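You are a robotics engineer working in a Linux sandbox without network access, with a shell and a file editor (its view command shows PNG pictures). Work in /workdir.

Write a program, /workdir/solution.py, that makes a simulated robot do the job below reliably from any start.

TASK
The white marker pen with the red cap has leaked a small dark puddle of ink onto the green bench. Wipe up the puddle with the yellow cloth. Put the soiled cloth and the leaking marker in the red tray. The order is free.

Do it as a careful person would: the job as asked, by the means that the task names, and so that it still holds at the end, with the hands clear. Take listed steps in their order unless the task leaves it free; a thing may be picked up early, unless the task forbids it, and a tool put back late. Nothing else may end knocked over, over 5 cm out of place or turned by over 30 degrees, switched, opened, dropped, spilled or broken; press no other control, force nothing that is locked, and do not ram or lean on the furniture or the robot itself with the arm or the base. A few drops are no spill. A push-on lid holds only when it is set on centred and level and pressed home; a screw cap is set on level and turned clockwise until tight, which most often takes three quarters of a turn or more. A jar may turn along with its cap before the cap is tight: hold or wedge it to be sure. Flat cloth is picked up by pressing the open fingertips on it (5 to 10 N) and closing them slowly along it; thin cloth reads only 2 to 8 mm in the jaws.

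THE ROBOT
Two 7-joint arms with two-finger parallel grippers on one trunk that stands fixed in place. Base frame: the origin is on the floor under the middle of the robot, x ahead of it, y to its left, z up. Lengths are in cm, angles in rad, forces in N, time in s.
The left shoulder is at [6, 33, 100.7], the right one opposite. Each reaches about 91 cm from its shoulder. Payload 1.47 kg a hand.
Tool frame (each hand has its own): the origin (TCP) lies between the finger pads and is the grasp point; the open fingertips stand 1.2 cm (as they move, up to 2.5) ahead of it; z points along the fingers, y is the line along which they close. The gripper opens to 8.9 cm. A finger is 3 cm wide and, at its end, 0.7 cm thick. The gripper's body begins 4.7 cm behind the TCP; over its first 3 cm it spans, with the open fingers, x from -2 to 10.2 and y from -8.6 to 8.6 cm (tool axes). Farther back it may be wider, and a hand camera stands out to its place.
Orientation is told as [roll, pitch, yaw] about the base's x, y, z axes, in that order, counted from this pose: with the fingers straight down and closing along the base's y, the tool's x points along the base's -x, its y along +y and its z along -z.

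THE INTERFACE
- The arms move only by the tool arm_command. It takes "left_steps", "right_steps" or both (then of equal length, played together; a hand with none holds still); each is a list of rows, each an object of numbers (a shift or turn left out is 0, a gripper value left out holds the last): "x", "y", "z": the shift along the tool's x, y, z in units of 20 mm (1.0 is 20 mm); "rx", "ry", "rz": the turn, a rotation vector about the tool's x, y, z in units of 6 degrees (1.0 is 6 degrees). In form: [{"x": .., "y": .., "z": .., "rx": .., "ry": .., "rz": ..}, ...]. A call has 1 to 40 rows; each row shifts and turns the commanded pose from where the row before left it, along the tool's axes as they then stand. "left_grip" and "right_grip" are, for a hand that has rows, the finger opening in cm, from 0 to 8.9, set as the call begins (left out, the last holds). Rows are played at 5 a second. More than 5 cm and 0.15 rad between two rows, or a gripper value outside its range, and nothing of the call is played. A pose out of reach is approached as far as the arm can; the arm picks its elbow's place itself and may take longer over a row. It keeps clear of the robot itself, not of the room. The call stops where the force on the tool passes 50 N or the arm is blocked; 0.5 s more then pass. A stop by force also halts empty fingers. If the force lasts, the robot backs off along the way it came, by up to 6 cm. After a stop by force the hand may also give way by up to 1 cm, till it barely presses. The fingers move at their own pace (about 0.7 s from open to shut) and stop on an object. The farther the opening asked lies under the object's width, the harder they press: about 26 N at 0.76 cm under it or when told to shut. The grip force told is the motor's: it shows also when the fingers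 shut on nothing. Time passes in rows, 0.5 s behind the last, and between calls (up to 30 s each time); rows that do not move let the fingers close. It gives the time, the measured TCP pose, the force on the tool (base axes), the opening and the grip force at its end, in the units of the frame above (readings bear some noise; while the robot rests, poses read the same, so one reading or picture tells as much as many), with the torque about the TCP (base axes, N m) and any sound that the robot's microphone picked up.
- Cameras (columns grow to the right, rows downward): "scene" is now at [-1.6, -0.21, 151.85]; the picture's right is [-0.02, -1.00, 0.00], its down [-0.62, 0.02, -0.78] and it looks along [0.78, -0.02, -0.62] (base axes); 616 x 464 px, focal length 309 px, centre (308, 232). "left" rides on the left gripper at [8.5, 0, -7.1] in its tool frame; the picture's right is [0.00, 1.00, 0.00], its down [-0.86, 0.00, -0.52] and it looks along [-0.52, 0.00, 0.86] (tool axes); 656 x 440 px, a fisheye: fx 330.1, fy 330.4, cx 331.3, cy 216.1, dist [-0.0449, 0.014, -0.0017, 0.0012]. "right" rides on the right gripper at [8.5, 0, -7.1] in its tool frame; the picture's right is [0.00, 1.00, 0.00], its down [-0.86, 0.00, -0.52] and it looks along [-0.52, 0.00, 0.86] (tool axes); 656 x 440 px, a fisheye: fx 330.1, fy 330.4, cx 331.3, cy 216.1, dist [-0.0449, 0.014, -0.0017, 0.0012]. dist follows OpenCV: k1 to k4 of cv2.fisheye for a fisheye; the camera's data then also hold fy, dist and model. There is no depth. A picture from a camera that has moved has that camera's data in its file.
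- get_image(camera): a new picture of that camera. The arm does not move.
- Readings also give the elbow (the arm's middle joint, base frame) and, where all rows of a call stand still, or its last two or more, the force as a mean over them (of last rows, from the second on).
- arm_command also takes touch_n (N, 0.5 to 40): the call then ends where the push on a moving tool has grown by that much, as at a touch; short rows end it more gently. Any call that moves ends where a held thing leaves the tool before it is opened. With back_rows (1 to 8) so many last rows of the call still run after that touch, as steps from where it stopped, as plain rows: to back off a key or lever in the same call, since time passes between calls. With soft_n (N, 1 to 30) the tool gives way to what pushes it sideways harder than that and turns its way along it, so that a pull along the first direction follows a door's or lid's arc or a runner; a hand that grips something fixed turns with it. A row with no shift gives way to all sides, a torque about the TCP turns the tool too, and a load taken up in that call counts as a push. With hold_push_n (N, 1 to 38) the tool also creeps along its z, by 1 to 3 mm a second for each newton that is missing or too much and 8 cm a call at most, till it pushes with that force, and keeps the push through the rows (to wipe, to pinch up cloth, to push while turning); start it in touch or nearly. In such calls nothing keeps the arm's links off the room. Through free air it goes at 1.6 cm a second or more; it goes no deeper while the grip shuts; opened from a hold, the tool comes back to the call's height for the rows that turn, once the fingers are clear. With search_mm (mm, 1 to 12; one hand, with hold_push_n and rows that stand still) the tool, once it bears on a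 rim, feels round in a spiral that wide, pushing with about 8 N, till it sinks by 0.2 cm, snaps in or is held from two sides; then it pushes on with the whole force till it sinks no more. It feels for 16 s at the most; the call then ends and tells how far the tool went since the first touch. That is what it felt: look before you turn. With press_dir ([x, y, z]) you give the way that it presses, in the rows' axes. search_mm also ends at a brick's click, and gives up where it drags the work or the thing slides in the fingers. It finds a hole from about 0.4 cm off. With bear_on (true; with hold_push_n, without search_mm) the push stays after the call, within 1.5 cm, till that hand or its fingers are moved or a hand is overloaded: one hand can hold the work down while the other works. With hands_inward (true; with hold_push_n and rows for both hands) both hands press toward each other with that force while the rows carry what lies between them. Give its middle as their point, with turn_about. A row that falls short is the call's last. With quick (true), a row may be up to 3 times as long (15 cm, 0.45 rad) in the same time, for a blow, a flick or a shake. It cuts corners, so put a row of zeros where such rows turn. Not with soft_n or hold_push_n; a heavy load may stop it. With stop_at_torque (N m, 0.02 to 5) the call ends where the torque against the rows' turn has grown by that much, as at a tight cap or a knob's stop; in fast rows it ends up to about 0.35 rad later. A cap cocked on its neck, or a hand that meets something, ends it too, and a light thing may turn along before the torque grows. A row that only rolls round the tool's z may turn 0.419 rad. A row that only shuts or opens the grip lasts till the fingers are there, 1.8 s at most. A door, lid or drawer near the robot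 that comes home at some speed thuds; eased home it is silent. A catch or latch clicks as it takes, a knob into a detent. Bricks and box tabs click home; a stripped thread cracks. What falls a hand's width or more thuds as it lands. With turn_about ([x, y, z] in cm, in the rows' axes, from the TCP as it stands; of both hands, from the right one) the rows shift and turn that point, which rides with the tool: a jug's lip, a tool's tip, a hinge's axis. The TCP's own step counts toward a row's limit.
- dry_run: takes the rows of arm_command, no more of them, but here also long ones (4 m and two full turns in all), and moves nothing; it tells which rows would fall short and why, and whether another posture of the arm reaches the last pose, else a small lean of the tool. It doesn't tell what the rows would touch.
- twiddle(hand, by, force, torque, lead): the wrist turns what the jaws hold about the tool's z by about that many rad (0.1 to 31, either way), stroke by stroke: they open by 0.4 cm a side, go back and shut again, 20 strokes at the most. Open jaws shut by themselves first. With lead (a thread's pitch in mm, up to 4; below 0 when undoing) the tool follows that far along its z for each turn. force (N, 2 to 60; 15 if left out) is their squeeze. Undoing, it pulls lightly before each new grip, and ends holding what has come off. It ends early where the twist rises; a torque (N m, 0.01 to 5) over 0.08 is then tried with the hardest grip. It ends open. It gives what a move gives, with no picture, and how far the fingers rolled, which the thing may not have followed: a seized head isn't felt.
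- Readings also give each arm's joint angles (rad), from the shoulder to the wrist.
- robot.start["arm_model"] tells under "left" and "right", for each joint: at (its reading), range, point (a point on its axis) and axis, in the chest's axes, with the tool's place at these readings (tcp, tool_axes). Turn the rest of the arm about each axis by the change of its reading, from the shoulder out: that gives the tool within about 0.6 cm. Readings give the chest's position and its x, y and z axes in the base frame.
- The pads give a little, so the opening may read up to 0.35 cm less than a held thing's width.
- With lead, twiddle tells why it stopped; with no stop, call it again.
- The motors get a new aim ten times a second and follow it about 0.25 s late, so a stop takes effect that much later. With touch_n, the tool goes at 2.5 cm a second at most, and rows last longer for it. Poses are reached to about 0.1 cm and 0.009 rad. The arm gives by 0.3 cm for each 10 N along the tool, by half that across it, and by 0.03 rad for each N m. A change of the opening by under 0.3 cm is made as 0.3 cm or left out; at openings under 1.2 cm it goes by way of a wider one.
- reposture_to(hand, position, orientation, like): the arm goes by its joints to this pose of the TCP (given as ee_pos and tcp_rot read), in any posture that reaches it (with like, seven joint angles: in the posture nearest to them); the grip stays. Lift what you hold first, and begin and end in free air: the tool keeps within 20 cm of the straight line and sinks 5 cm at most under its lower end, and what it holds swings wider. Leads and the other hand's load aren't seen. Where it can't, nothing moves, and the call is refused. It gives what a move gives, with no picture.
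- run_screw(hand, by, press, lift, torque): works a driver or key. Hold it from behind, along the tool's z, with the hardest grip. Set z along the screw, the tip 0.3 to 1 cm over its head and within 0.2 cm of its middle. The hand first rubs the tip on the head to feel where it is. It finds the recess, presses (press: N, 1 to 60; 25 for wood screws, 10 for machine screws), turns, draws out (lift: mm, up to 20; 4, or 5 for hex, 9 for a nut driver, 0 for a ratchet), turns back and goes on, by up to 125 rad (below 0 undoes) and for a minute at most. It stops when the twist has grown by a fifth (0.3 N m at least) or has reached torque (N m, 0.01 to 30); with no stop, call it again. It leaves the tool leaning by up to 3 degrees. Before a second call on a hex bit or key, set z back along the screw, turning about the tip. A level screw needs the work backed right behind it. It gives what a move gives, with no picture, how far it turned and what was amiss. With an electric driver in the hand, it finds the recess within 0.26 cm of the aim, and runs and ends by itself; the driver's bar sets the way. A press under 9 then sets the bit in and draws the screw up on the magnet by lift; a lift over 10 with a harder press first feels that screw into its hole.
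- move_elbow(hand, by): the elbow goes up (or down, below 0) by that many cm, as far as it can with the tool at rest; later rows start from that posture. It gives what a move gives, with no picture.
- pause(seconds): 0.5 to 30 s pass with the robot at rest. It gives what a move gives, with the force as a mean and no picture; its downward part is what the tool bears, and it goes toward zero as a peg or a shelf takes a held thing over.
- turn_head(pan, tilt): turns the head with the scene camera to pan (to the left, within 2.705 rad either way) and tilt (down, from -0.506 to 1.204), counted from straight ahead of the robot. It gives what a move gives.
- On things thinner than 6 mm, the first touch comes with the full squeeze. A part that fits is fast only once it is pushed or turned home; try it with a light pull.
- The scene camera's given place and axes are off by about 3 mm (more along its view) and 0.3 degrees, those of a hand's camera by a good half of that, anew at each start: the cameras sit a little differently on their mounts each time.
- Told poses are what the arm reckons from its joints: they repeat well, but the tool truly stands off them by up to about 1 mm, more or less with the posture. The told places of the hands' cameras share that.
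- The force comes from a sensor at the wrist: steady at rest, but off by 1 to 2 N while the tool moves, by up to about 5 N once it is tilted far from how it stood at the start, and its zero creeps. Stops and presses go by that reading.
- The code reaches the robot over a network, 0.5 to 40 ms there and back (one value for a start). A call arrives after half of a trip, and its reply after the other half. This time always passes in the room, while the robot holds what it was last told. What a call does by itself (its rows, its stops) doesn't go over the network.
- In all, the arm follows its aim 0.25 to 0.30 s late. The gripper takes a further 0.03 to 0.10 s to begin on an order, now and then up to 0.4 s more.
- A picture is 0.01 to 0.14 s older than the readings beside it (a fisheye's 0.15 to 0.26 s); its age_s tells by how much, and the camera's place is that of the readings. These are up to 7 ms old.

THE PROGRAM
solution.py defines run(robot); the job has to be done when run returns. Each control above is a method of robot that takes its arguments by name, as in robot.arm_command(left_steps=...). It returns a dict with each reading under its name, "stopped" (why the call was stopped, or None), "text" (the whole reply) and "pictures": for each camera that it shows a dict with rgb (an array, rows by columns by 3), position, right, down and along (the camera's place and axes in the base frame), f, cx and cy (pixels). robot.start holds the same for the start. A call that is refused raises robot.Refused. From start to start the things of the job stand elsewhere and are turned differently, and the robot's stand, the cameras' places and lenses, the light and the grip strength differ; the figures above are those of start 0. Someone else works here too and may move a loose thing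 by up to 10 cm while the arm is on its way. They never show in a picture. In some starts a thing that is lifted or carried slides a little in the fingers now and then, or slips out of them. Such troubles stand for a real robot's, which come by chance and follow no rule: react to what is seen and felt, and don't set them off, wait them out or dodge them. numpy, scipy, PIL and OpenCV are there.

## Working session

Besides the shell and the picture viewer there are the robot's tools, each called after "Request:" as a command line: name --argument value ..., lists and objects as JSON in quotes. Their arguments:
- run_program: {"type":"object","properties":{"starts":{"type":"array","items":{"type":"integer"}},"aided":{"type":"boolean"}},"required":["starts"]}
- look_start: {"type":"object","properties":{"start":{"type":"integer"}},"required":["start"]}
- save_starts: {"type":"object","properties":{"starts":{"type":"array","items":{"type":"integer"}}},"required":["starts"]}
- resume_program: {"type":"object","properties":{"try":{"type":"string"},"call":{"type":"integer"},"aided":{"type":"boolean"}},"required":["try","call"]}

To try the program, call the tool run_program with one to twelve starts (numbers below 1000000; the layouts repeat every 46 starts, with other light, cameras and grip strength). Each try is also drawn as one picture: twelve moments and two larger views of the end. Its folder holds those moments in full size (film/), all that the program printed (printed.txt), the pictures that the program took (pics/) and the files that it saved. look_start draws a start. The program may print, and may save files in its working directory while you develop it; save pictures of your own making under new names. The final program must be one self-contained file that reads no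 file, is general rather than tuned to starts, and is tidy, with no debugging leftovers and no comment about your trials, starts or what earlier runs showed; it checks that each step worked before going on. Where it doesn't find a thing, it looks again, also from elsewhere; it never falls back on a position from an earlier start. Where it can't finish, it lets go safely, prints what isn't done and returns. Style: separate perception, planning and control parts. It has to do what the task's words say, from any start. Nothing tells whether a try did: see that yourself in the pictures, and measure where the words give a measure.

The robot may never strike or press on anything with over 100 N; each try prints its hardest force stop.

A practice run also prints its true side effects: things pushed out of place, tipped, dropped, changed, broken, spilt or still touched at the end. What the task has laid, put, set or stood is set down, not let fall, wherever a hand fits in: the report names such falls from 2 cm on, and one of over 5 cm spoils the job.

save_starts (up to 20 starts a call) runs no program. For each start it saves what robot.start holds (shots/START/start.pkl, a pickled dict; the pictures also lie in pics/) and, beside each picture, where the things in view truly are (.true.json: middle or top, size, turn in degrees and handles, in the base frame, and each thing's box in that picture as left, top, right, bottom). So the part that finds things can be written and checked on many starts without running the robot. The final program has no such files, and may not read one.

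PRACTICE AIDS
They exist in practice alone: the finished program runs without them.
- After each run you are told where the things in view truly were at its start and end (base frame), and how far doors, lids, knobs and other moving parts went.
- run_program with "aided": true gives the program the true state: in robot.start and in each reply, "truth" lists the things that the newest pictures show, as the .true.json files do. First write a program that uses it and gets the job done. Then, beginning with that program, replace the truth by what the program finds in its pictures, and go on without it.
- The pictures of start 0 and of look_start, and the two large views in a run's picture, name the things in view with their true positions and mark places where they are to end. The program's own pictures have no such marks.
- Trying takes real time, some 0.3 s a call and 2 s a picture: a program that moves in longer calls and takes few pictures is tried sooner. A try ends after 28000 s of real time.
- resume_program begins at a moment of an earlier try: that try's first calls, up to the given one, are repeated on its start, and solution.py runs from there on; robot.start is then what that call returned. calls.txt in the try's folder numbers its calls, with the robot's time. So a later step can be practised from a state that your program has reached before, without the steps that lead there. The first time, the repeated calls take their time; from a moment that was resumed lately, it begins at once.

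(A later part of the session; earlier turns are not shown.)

View /workdir/v/m1.png

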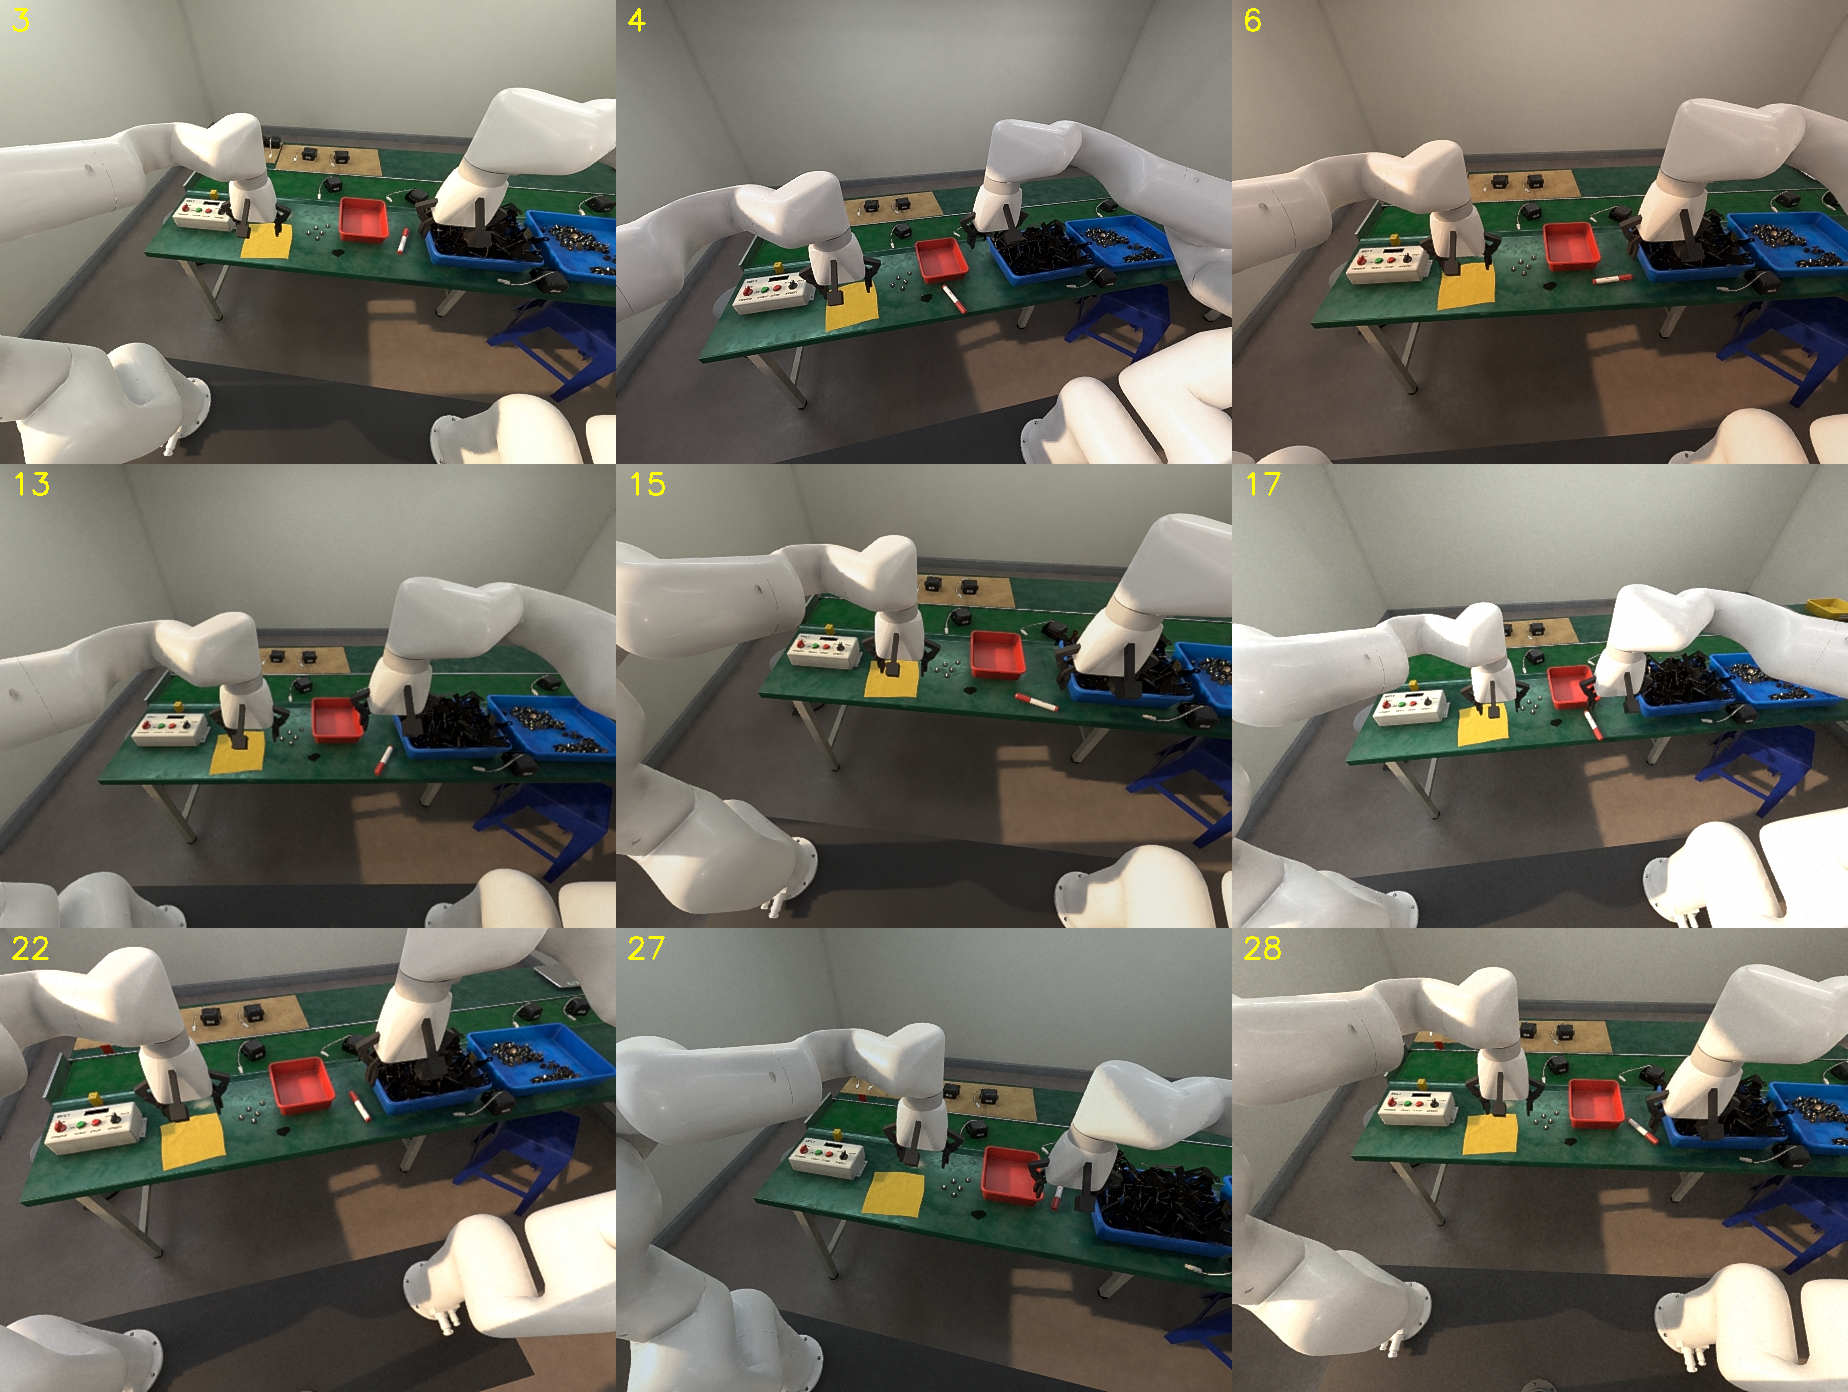

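View /workdir/v/m2.png

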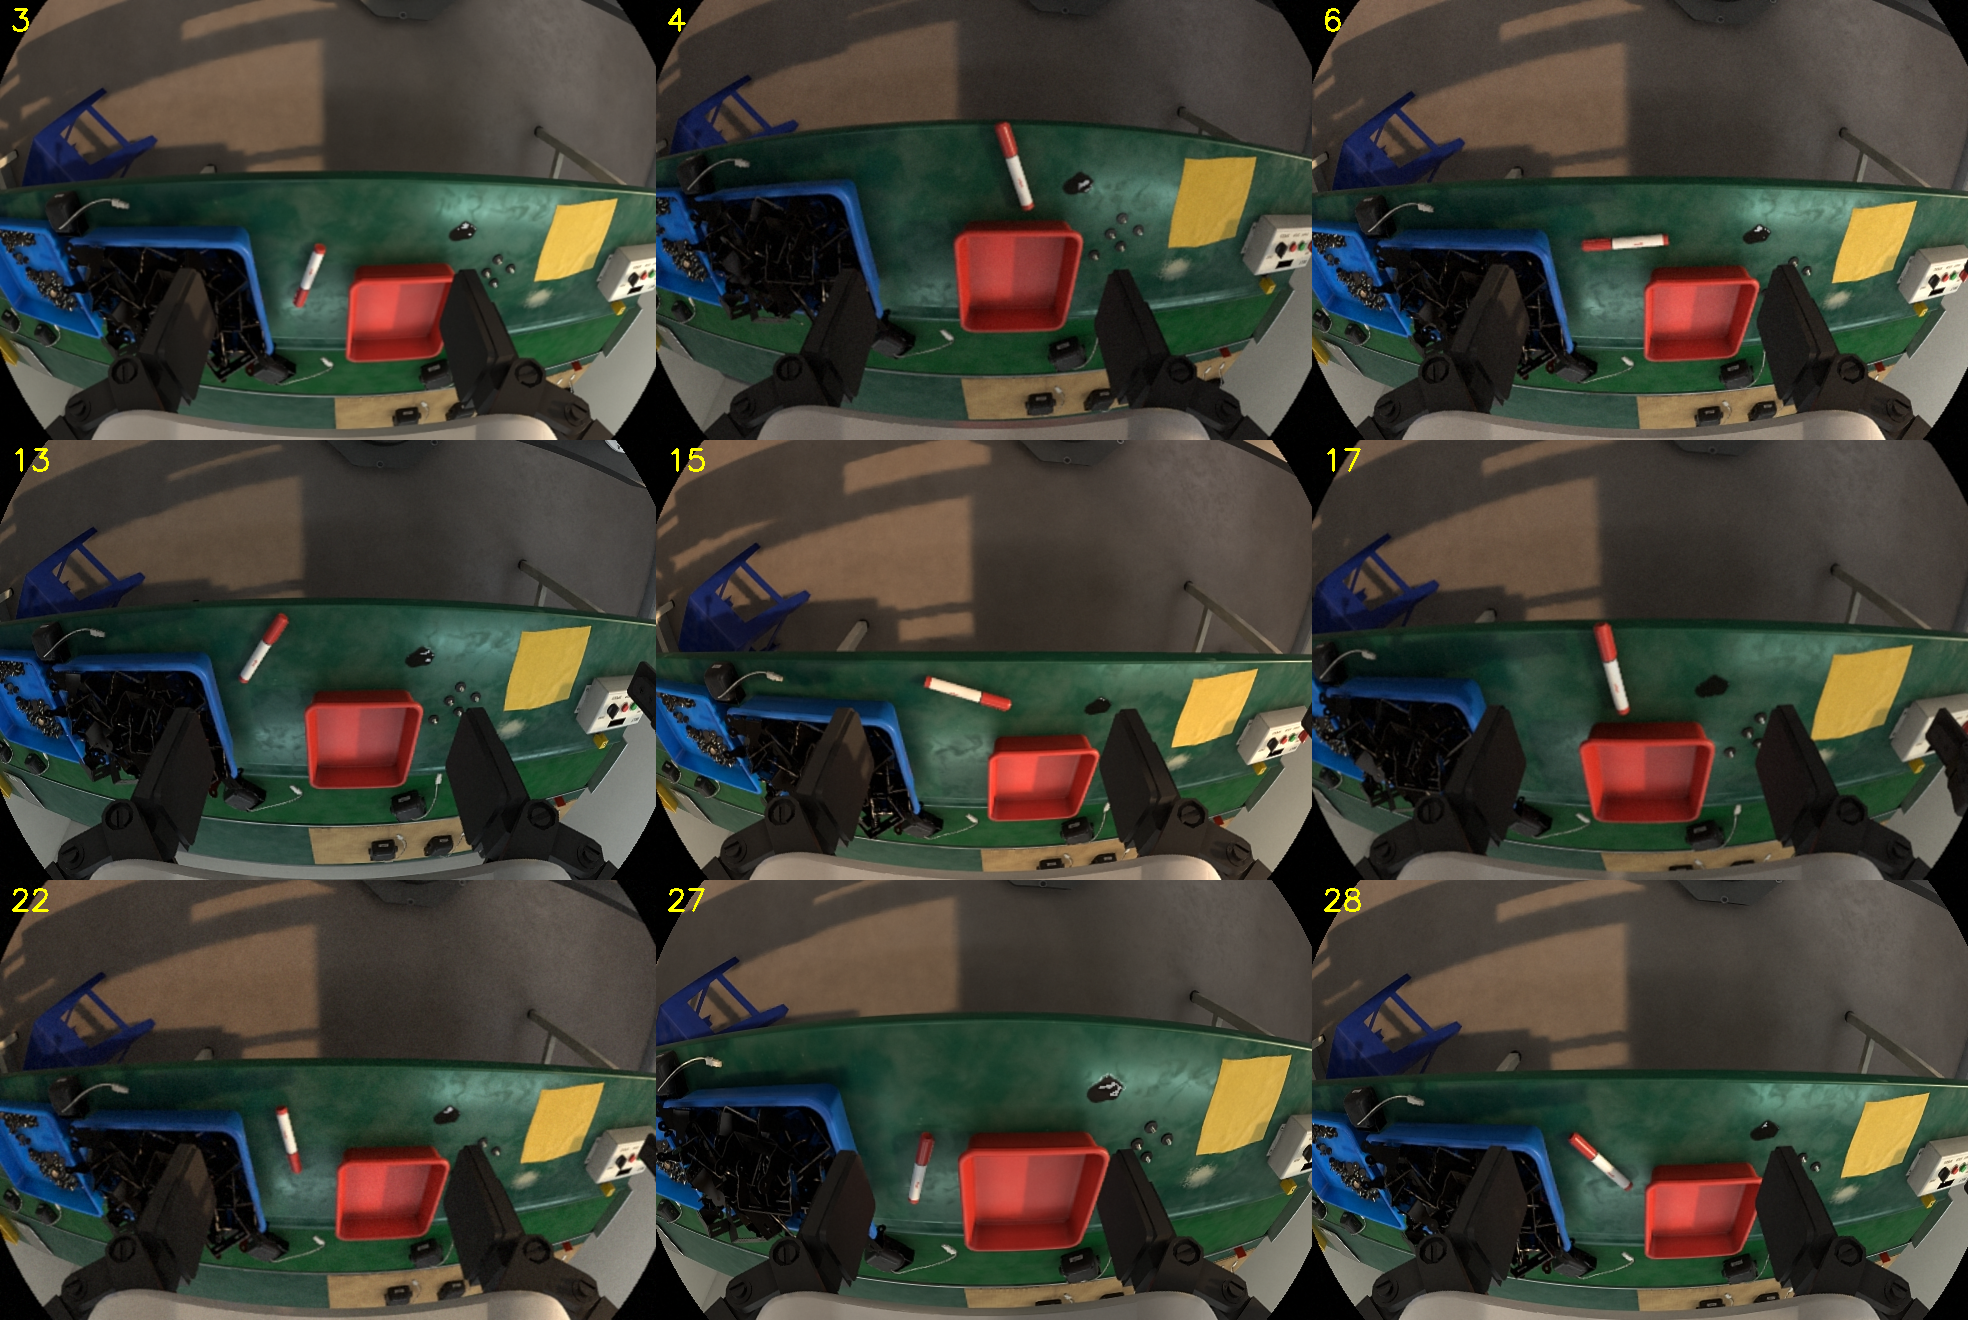

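View /workdir/v/m3.png

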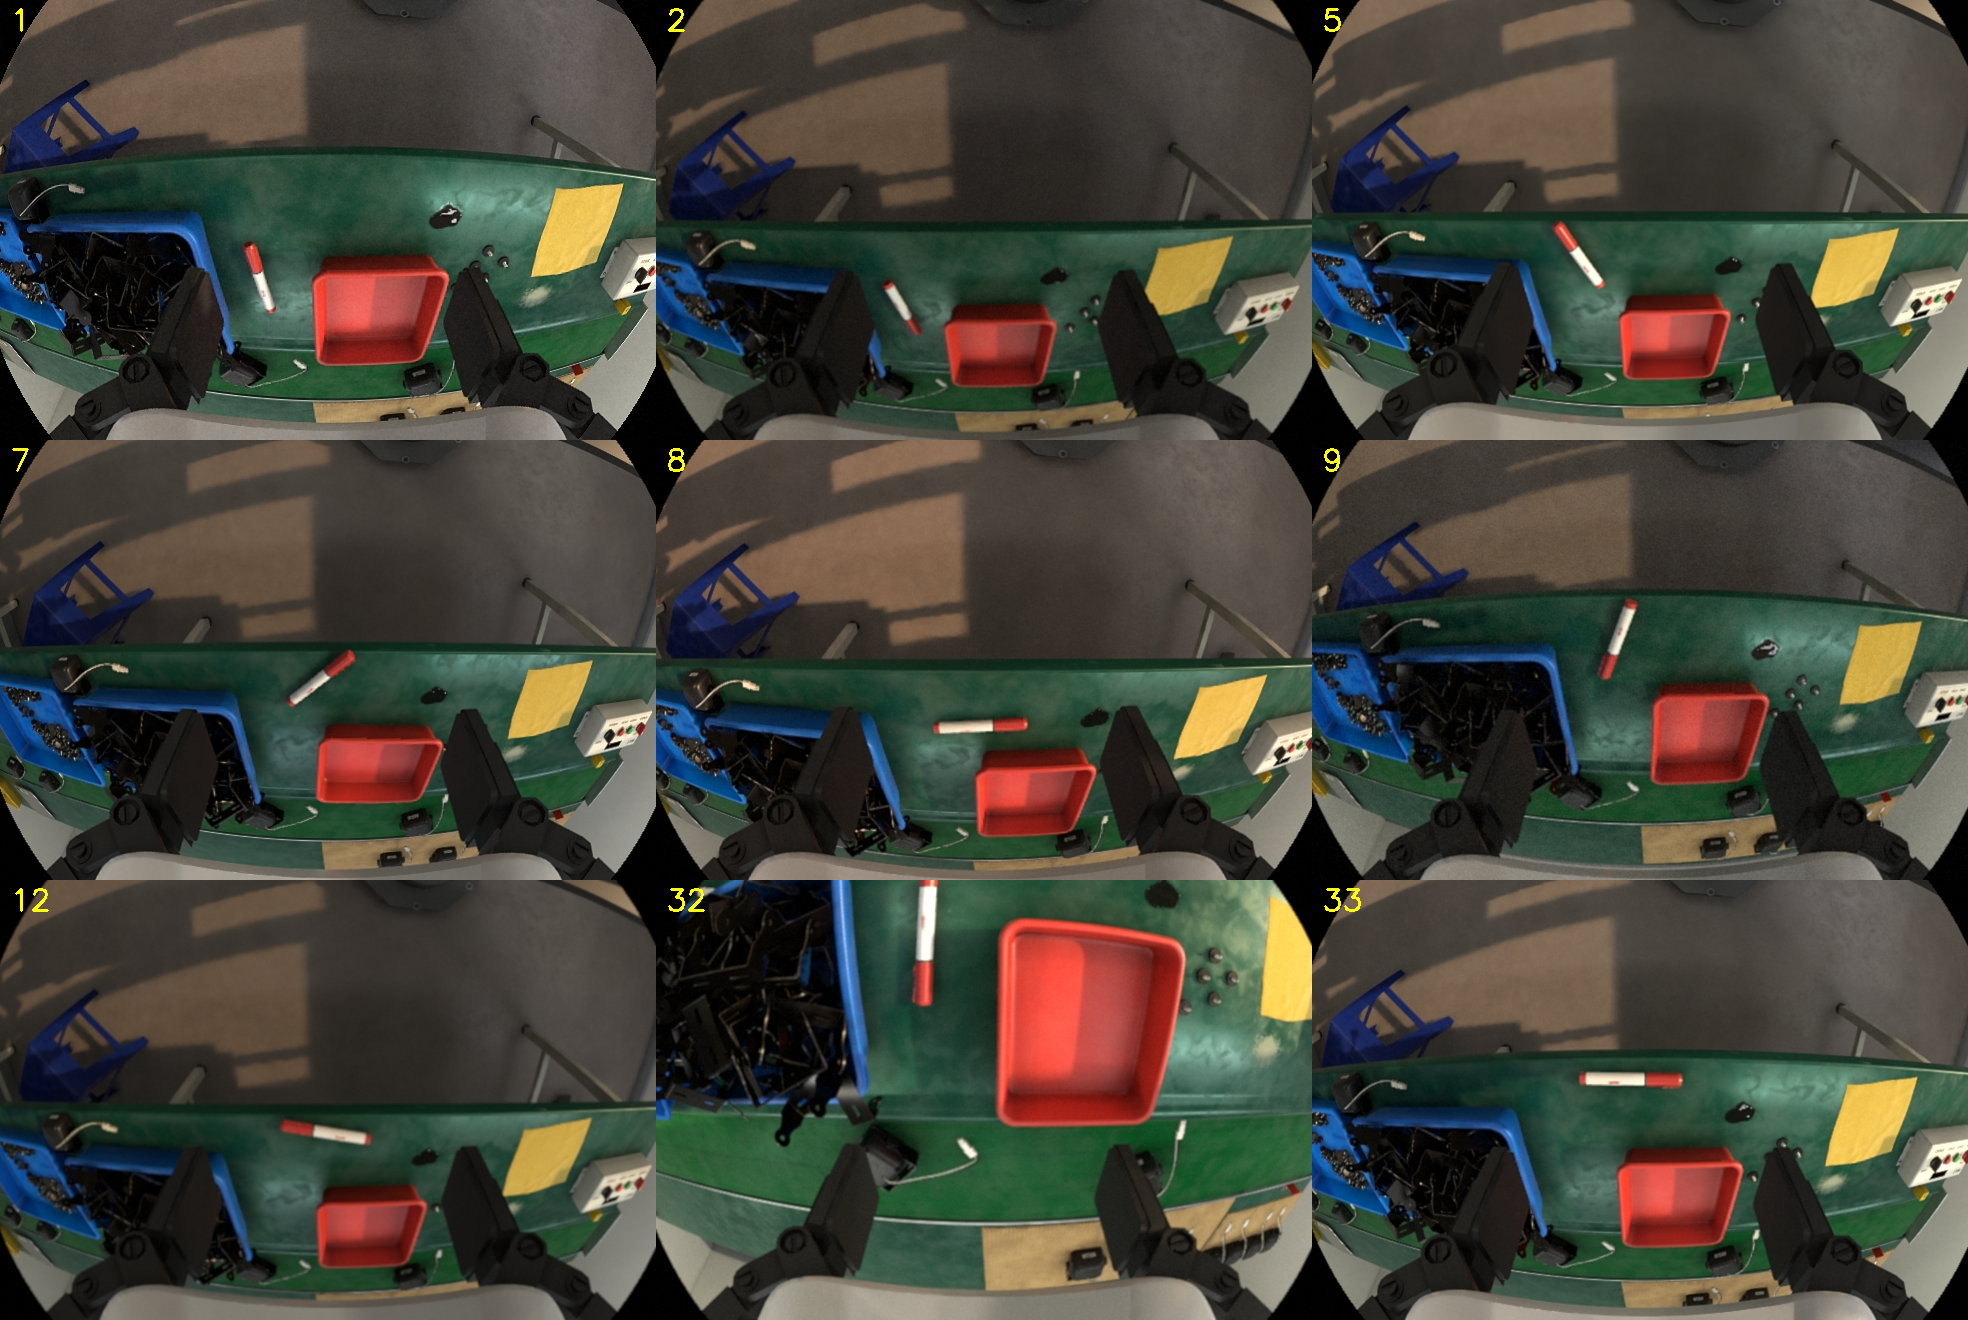

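```bash
cd /workdir; cat > /tmp/geo.py <<'E'
import pickle,sys,numpy as np,cv2
def project(p,P):
    d=P-p['position']
    x=d@p['right'];y=d@p['down'];z=d@p['along']
    if p.get('model')=='fisheye':
        r=np.hypot(x,y)+1e-9;t=np.arctan2(r,z);k=p['dist']
        td=t*(1+k[0]*t**2+k[1]*t**4+k[2]*t**6+k[3]*t**8)
        return p['cx']+p['f']*td*x/r,p['cy']+p['fy']*td*y/r
    return p['cx']+p['f']*x/z,p['cy']+p['f']*y/z
def ortho(p,x0,x1,y0,y1,z=76,res=0.1):
    xs=np.arange(x1,x0,-res);ys=np.arange(y1,y0,-res)
    X,Y=np.meshgrid(xs,ys,indexing='ij')
    u,v=project(p,np.dstack([X,Y,np.full_like(X,z)]))
    im=cv2.remap(p['rgb'],u.astype('f'),v.astype('f'),cv2.INTER_CUBIC)[:,:,::-1].copy()
    for x in range(int(np.ceil(x0/10))*10,int(x1),10):
        for y in range(int(np.ceil(y0/10))*10,int(y1),10):
            c=(int((y1-y)/res),int((x1-x)/res));cv2.circle(im,c,2,(255,255,0),-1);cv2.putText(im,f'{x},{y}',c,0,0.35,(255,255,0),1)
    return im
if __name__=='__main__':
    d=pickle.load(open('shots/0/start.pkl','rb'));d2=pickle.load(open('shots/13/start.pkl','rb'))
    cv2.imwrite('v/o.png',np.vstack([ortho(d['pictures']['left'],42,92,-60,50),ortho(d['pictures']['right'],42,92,-60,50)]))
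E
python3 /tmp/geo.py
```

```text
(no output)
```

View /workdir/v/o.png

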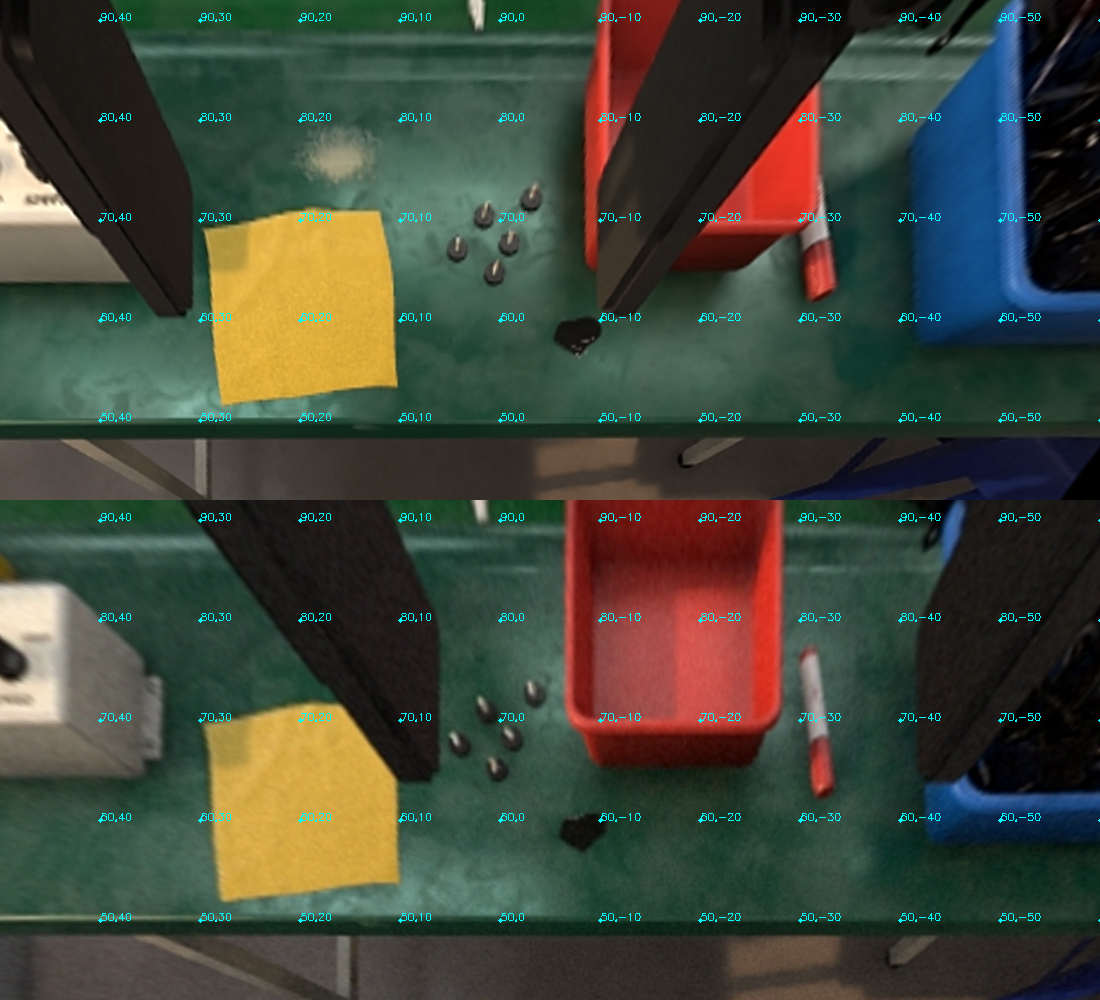

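```bash
cd /workdir; mkdir -p dev; cat > dev/lib.py <<'E'
import numpy as np, cv2, json, pickle
from scipy.spatial.transform import Rotation as Rot
DOWN=np.diag([-1.,1.,-1.])
def rot_of(rpy): return Rot.from_euler('xyz',rpy).as_matrix()@DOWN
def tool_rot(yaw,tilt=0.0,toward=0.0):
    ax=np.array([np.sin(toward),-np.cos(toward),0.])
    return Rot.from_rotvec(ax*tilt).as_matrix()@Rot.from_euler('z',yaw).as_matrix()@DOWN
class Bot:
    def __init__(s,robot):
        s.r=robot; s.last=robot.start; s.truth=robot.start.get('truth')
    def pose(s,h): return np.array(s.last[h+'_ee_pos'],float),rot_of(s.last[h+'_tcp_rot'])
    def rows(s,p0,R0,p1,R1,step=4.,turn=.14,n=None):
        rv=Rot.from_matrix(R0.T@R1).as_rotvec()
        n=n or max(1,int(np.ceil(max(np.linalg.norm(p1-p0)/step,np.linalg.norm(rv)/turn))))
        out=[];R=R0
        for i in range(n):
            d=R.T@(p1-p0)/n/2; w=rv/n/np.radians(6)
            out.append(dict(zip(('x','y','z','rx','ry','rz'),map(float,[*d,*w]))))
            R=R@Rot.from_rotvec(rv/n).as_matrix()
        return out
    def cmd(s,h,rows,grip=None,**k):
        a={h+'_steps':rows}
        if grip is not None: a[h+'_grip']=float(grip)
        s.last=s.r.arm_command(**a,**k); s.rep(h,k); return s.last
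    def rep(s,h,k=''):
        l=s.last
        print(l['time_s'],h,l[h+'_ee_pos'],l[h+'_tcp_rot'],'F',l[h+'_force'],'gap',l[h+'_finger_gap'],l[h+'_finger_force'],'stop',l['stopped'],k,list(l.get('pictures',{})))
    def go(s,h,p,R=None,grip=None,step=4.,**k):
        p0,R0=s.pose(h); R=R0 if R is None else R
        rows=s.rows(p0,R0,np.array(p,float),R,step)
        for i in range(0,len(rows),40): s.cmd(h,rows[i:i+40],grip,**k)
        return s.last
    def path(s,h,pts,step=1.,**k):
        p0,R0=s.pose(h);rows=[]
        for p in pts:
            p=np.array(p,float);rows+=s.rows(p0,R0,p0*0+p,R0,step);p0=p
        for i in range(0,len(rows),40): s.cmd(h,rows[i:i+40],**k)
    def pic(s,c,show=False):
        r=s.r.get_image(camera=c)
        if show:
            for t in r.get('truth',[]) or []:
                if 'cloth' in t['name'] or 'pudd' in t['name'] or 'ink' in t['name']: print('   ',t)
        return r['pictures'][c]
E
cat > dev/e1.py <<'E'
def run(robot):
    b=Bot(robot)
    print(robot.start['truth'])
    c=np.array([61.8,19.8,76.])
    b.go('right',[50,-25,100],tool_rot(0.9))
    b.go('left',c+[0,0,8],tool_rot(0),grip=6)
    print(b.last['text'])
    b.pic('left')
    b.go('left',c+[0,0,0.5],touch_n=3,step=1)
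    print(b.last['text'])
    b.cmd('left',[{}]*4,hold_push_n=7)
    print(b.last['text'])
    for g in (5,4,3,2,1,0):
        b.cmd('left',[{}]*2,grip=g,hold_push_n=7)
    b.pic('left',True);b.pic('right')
    b.go('left',c+[0,0,6],step=1)
    b.pic('right',True)
    b.go('left',c+[0,0,20],step=2)
    b.pic('right',True);b.pic('left');b.pic('scene')
    b.go('right',[50,-35,100],tool_rot(0.9))
    b.go('left',[57,-8,96],step=2)
    b.go('left',[58,-8,80],step=1)
    b.pic('right',True)
    b.go('left',[58,-8,77],step=.5,touch_n=4)
    b.pic('right',True);b.pic('left');
    p=b.pose('left')[0]
    b.path('left',[p+[0,-3,0],p+[0,2,0],p+[0,-3,0],p],step=1,hold_push_n=6)
    b.pic('right',True)
    b.go('left',[58,-8,96],step=2)
    b.pic('right',True);b.pic('left');b.pic('scene')
E
cat dev/lib.py dev/e1.py > solution.py
```

```text
(no output)
```

Request:
run_program --starts '[0]' --aided true

```text
start 0: the program ran to its end; ended at 44 s after 32 calls; force stops 0; side effects: cloth is still touched; cloth was laid on the spill, not wiped over it; picture: runs/003_start0/film.png
truly, at the start (base frame, cm): cleaning cloth middle [61.8, 19.8, 76.1], its own corners [[51.7, 27.8, 76.1], [53.7, 10.2, 76.1], [71.3, 12.0, 76.1], [69.4, 29.6, 76.1]], 100% lying open; reject tray middle [75.0, -17.0, 78.7], turned 0.0 degrees; marker pen middle [68.7, -30.8, 76.9], turned -173.0 degrees; thumb screw middle [64.8, 0.5, 76.8], turned -10.0 degrees; thumb screw middle [67.2, 4.2, 76.8], turned 170.0 degrees; thumb screw middle [67.8, -1.0, 76.8], turned 60.0 degrees
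truly, at the end (base frame, cm): 
truly, parts that move: belt speed dial turns from -45 (shut) to 45 (open) degrees: 0 at the start, 0 to 0 on the way, 0 at the end
_force: [-3.5, 0.3, 7.3]
left_mean force: [-2.67, 0.23, 5.78]
left_torque: [0.09, 0.11, 0.01]
left_finger_gap: 6.05
left_finger_force: 0.9
left_joint angles: [0.499, 0.607, -0.302, 1.791, 0.243, 0.782, -3.065]
left_elbow: [25.11, 24.39, 121.89]
right_ee_pos: [49.96, -24.98, 100.06]
right_tcp_rot: [-0.003, -0.004, 0.899]
right_force: [-0.2, -0.1, 0.4]
right_mean force: [-0.21, -0.31, 0.37]
right_torque: [0.01, -0.01, -0.01]
right_finger_gap: 8.9
right_finger_force: 0.1
right_joint angles: [2.028, -1.199, -1.143, 1.957, -1.058, 1.792, -3.058]
right_elbow: [21.99, -54.71, 113.4]
left joints allow a turn about the tool's z of: [0.698, -6.283]
chest position: [-0.02, 0.02, 100.71]
chest axes: [[1.0, 0.0, 0.0002], [0.0, 1.0, 0.0], [-0.0002, 0.0, 1.0]]
head pan, tilt: [-0.024, 0.672]
11.1 left [61.95, 19.76, 78.34] [0.0, -0.005, 0.003] F [-1.7, 0.0, 8.4] gap 5.09 4.0 stop None {'hold_push_n': 7} []
12.5 left [62.01, 19.85, 78.47] [0.0, -0.005, 0.005] F [-0.3, 0.5, 7.5] gap 4.03 3.4 stop None {'hold_push_n': 7} []
13.9 left [62.04, 19.87, 78.53] [0.0, -0.005, 0.0] F [-0.2, 1.6, 7.4] gap 3.01 2.2 stop None {'hold_push_n': 7} []
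15.3 left [62.05, 19.83, 78.57] [-0.002, -0.005, 0.002] F [1.9, 0.5, 6.5] gap 2.08 2.3 stop None {'hold_push_n': 7} []
16.7 left [62.01, 19.86, 78.59] [-0.002, -0.007, 0.002] F [0.1, 0.7, 7.4] gap 0.83 2.0 stop None {'hold_push_n': 7} []
22.4 left [62.01, 19.72, 78.57] [-0.006, -0.007, 0.002] F [0.2, -0.1, 7.1] gap 0.26 13.6 stop None {'hold_push_n': 7} []
23.9 left [61.61, 19.88, 81.62] [0.003, 0.0, 0.002] F [0.6, 0.1, -0.1] gap 0.26 13.6 stop None {} []
26.1 left [61.76, 19.9, 95.99] [0.003, 0.0, 0.002] F [0.3, 0.1, 0.0] gap 0.26 13.3 stop None {} []
28.3 right [49.99, -33.91, 99.99] [-0.002, 0.003, 0.904] F [0.0, -0.1, 0.3] gap 8.9 0.1 stop None {} []
31.9 left [56.92, -8.06, 96.08] [0.005, 0.002, 0.002] F [0.2, 0.2, 0.2] gap 0.26 13.3 stop None {} []
35.9 left [58.12, -8.06, 79.92] [0.003, 0.002, 0.002] F [0.6, 0.4, 0.0] gap 0.26 13.2 stop None {} []
37.3 left [58.22, -8.11, 79.31] [0.0, -0.005, 0.002] F [1.0, -0.3, 0.8] gap 0.26 13.9 stop stopped in row 4 (left hand): the force on the tool changed by as much as was asked; the commanded pose now lies on the row's line, as far along as the tool got {'touch_n': 4} []
41.1 left [58.09, -8.45, 78.66] [-0.005, -0.003, -0.006] F [1.1, -3.3, 5.1] gap 0.26 13.6 stop None {'hold_push_n': 6} []
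43.5 left [58.08, -7.66, 95.51] [0.003, -0.002, 0.003] F [0.6, 0.3, -0.3] gap 0.26 13.3 stop None {} []
```

```bash
cd /workdir; ls runs/003_start0 runs/003_start0/*/; cat runs/003_start0/calls.txt | cut -c1-200; grep -v '^right_\|^chest\|^head' runs/003_start0/printed.txt | cut -c1-600 | head -60
```

```text
runs/003_start0:
calls.txt
film
film.png
pics
printed.txt
solution.py

runs/003_start0/film/:
00_0s.png
01_5s.png
02_11s.png
03_17s.png
04_22s.png
05_26s.png
06_26s.png
07_32s.png
08_37s.png
09_44s.png
10_44s.png
11_44s.png

runs/003_start0/pics/:
000_left.json
000_left.png
000_right.json
000_right.png
000_scene.json
000_scene.png
004_left.json
004_left.png
016_left.json
016_left.png
017_right.json
017_right.png
019_right.json
019_right.png
021_right.json
021_right.png
022_left.json
022_left.png
023_scene.json
023_scene.png
028_right.json
028_right.png
031_right.json
031_right.png
032_left.json
032_left.png
034_right.json
034_right.png
037_right.json
037_right.png
038_left.json
038_left.png
039_scene.json
039_scene.png
1 2.8 s arm_command
2 5.2 s arm_command
3 5.2 s get_image
4 8.6 s arm_command
5 9.9 s arm_command
6 11.1 s arm_command
7 12.5 s arm_command
8 13.9 s arm_command
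9 15.3 s arm_command
10 16.7 s arm_command
11 22.4 s arm_command
12 22.5 s get_image
13 22.5 s get_image
14 23.9 s arm_command
15 23.9 s get_image
16 26.1 s arm_command
17 26.1 s get_image
18 26.2 s get_image
19 26.2 s get_image
20 28.3 s arm_command
21 31.9 s arm_command
22 35.9 s arm_command
23 35.9 s get_image
24 37.3 s arm_command
25 37.3 s get_image
26 37.3 s get_image
27 41.1 s arm_command
28 41.1 s get_image
29 43.5 s arm_command
30 43.5 s get_image
31 43.6 s get_image
32 43.6 s get_image
[{'name': 'cleaning cloth', 'centre': [61.8, 19.8, 76.1], 'corners': [[71.3, 12.0, 76.1], [69.4, 29.6, 76.1], [51.7, 27.8, 76.1], [53.7, 10.2, 76.1]], 'top_z': 76.2, 'own_corners': [[51.7, 27.8, 76.1], [53.7, 10.2, 76.1], [71.3, 12.0, 76.1], [69.4, 29.6, 76.1]], 'lies_open': 1.0}, {'name': 'reject tray', 'centre': [75.0, -17.0, 78.7], 'size': [22.0, 19.0, 5.5], 'yaw': 0.0, 'tilt': 0, 'foot_top_z': [76.0, 81.5]}, {'name': 'marker pen', 'centre': [68.7, -30.8, 76.9], 'size': [13.5, 2.0, 1.8], 'yaw': -173.0, 'tilt': 0, 'foot_top_z': [76.0, 77.8]}, {'name': 'thumb screw', 'centre': [64.8, 0.5, 76.
2.8 right [49.97, -24.98, 100.05] [-0.003, -0.002, 0.899] F [-0.3, -0.5, 0.3] gap 8.9 0.1 stop None {} []
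5.2 left [61.85, 19.83, 84.04] [0.0, 0.002, 0.002] F [0.6, 0.3, 0.7] gap 6.02 0.0 stop None {} []
time_s: 5.2
left_ee_pos: [61.85, 19.83, 84.04]
left_tcp_rot: [0.0, 0.002, 0.002]
left_force: [0.6, 0.3, 0.7]
left_torque: [-0.05, 0.08, 0.0]
left_finger_gap: 6.02
left_finger_force: 0.0
left_joint angles: [0.562, 0.518, -0.384, 1.759, 0.237, 0.913, -3.063]
left_elbow: [22.9, 24.7, 123.8]
left joints allow a turn about the tool's z of: [0.0, -6.283]
8.6 left [61.79, 19.81, 78.19] [0.0, 0.002, 0.002] F [-0.1, -0.3, 1.0] gap 6.02 0.0 stop stopped in row 8 (left hand): the force on the tool changed by as much as was asked; the commanded pose now lies on the row's line, as far along as the tool got {'touch_n': 3} []
time_s: 8.6
left_ee_pos: [61.79, 19.81, 78.19]
left_tcp_rot: [0.0, 0.002, 0.002]
left_force: [-0.1, -0.3, 1.0]
left_torque: [0.03, 0.06, 0.0]
left_finger_gap: 6.02
left_finger_force: 0.0
left_joint angles: [0.499, 0.607, -0.302, 1.791, 0.243, 0.784, -3.065]
left_elbow: [24.99, 24.41, 121.9]
left joints allow a turn about the tool's z of: [0.698, -6.283]
stopped in row 8 (left hand): the force on the tool changed by as much as was asked; the commanded pose now lies on the row's line, as far along as the tool got
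9.9 left [61.8, 19.79, 78.15] [0.002, 0.002, 0.002] F [-3.5, 0.3, 7.3] gap 6.05 0.9 stop None {'hold_push_n': 7} []
time_s: 9.9
left_ee_pos: [61.8, 19.79, 78.15]
left_tcp_rot: [0.002, 0.002, 0.002]
left_force: [-3.5, 0.3, 7.3]
left_mean force: [-2.67, 0.23, 5.78]
left_torque: [0.09, 0.11, 0.01]
left_finger_gap: 6.05
left_finger_force: 0.9
left_joint angles: [0.499, 0.607, -0.302, 1.791, 0.243, 0.782, -3.065]
left_elbow: [25.11, 24.39, 121.89]
left joints allow a turn about the tool's z of: [0.698, -6.283]
11.1 left [61.95, 19.76, 78.34] [0.0, -0.005, 0.003] F [-1.7, 0.0, 8.4] gap 5.09 4.0 stop None {'hold_push_n': 7} []
12.5 left [62.01, 19.85, 78.47] [0.0, -0.005, 0.005] F [-0.3, 0.5, 7.5] gap 4.03 3.4 stop None {'hold_push_n': 7} []
13.9 left [62.04, 19.87, 78.53] [0.0, -0.005, 0.0] F [-0.2, 1.6, 7.4] gap 3.01 2.2 stop None {'hold_push_n': 7} []
15.3 left [62.05, 19.83, 78.57] [-0.002, -0.005, 0.002] F [1.9, 0.5, 6.5] gap 2.08 2.3 stop None {'hold_push_n': 7} []
16.7 left [62.01, 19.86, 78.59] [-0.002, -0.007, 0.002] F [0.1, 0.7, 7.4] gap 0.83 2.0 stop None {'hold_push_n': 7} []
22.4 left [62.01, 19.72, 78.57] [-0.006, -0.007, 0.002] F [0.2, -0.1, 7.1] gap 0.26 13.6 stop None {'hold_push_n': 7} []
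23.9 left [61.61, 19.88, 81.62] [0.003, 0.0, 0.002] F [0.6, 0.1, -0.1] gap 0.26 13.6 stop None {} []
26.1 left [61.76, 19.9, 95.99] [0.003, 0.0, 0.002] F [0.3, 0.1, 0.0] gap 0.26 13.3 stop None {} []
28.3 right [49.99, -33.91, 99.99] [-0.002, 0.003, 0.904] F [0.0, -0.1, 0.3] gap 8.9 0.1 stop None {} []
31.9 left [56.92, -8.06, 96.08] [0.005, 0.002, 0.002] F [0.2, 0.2, 0.2] gap 0.26 13.3 stop None {} []
35.9 left [58.12, -8.06, 79.92] [0.003, 0.002, 0.002] F [0.6, 0.4, 0.0] gap 0.26 13.2 stop None {} []
37.3 left [58.22, -8.11, 79.31] [0.0, -0.005, 0.002] F [1.0, -0.3, 0.8] gap 0.26 13.9 stop stopped in row 4 (left hand): the force on the tool changed by as much as was asked; the commanded pose now lies on the row's line, as far along as the tool got {'touch_n': 4} []
41.1 left [58.09, -8.45, 78.66] [-0.005, -0.003, -0.006] F [1.1, -3.3, 5.1] gap 0.26 13.6 stop None {'hold_push_n': 6} []
43.5 left [58.08, -7.66, 95.51] [0.003, -0.002, 0.003] F [0.6, 0.3, -0.3] gap 0.26 13.3 stop None {} []
```

View /workdir/runs/003_start0/film.png

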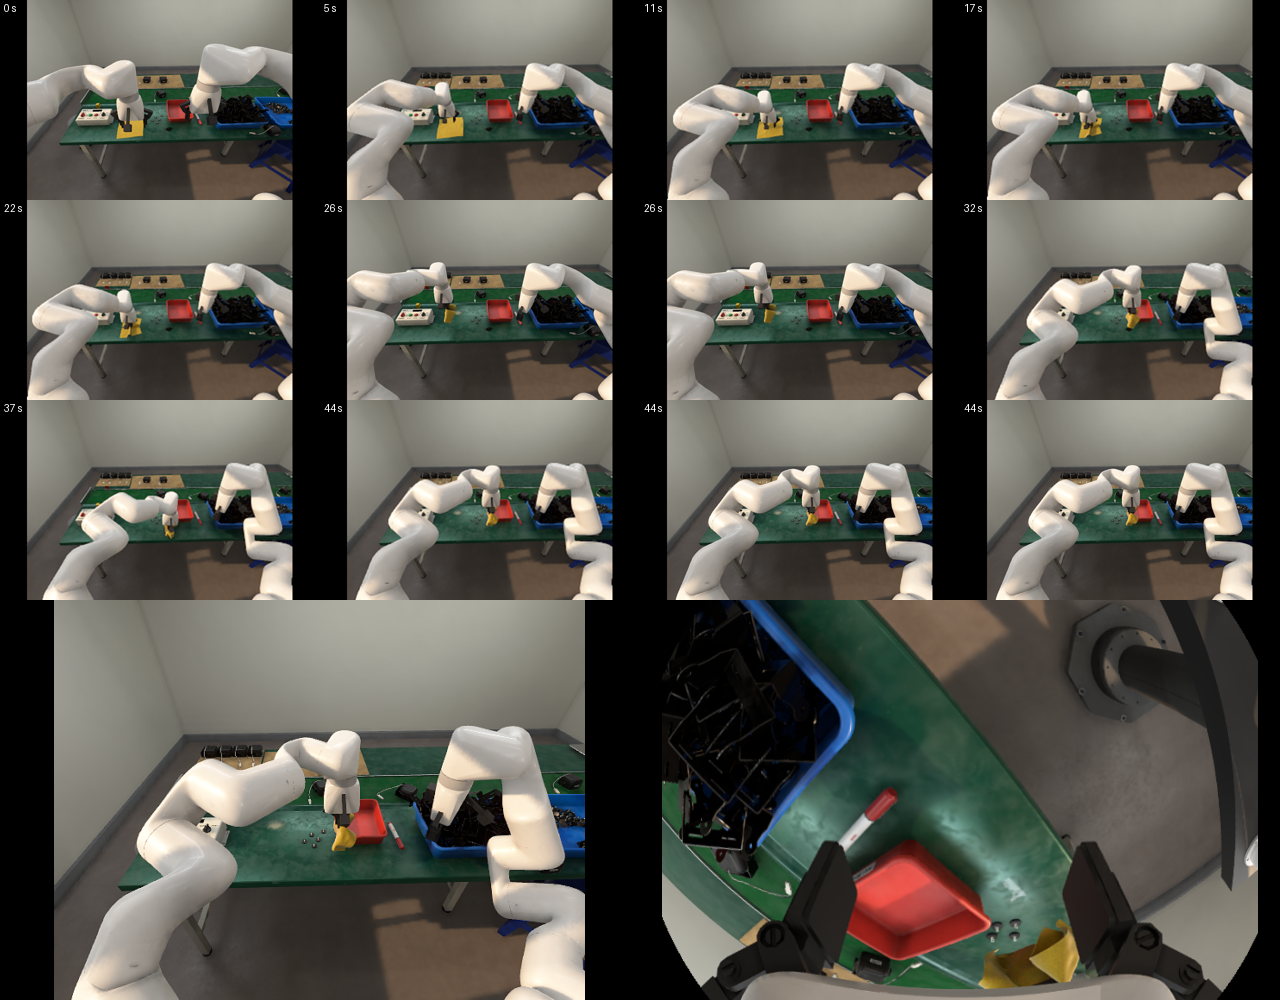

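```bash
cd /workdir; cat > dev/m.py <<'E'
import sys,cv2,numpy as np,glob,os
def mont(files,out='/workdir/v/m.png',cols=3,sc=1.0):
    ims=[]
    for f in files:
        im=cv2.imread(f); c=np.zeros((464,656,3),np.uint8); im=im[:464,:656]; c[:im.shape[0],:im.shape[1]]=im
        cv2.putText(c,'/'.join(f.split('/')[-3::2]),(10,25),0,.7,(0,255,255),2); ims.append(cv2.resize(c,None,fx=sc,fy=sc,interpolation=cv2.INTER_AREA))
    while len(ims)%cols: ims.append(ims[0]*0)
    cv2.imwrite(out,np.vstack([np.hstack(ims[i:i+cols]) for i in range(0,len(ims),cols)]))
if __name__=='__main__':
    run=glob.glob(f'/workdir/runs/{sys.argv[1]}_*')[0]
    sc=float(os.environ.get('SC',0.75)); cols=int(os.environ.get('COLS',3))
    fs=sorted(glob.glob(run+'/pics/*.png'))[3:]
    if len(sys.argv)>2: fs=[f for f in fs if os.path.basename(f)[:3] in ['%03d'%int(a) for a in sys.argv[2:]]]
    mont(fs,sc=sc,cols=cols)
E
python3 dev/m.py 003 4 16 17 21 22 28 31 32 34 37 38 39; grep -n "^   " runs/003_start0/printed.txt | cut -c1-400
```

```text
(no output)
```

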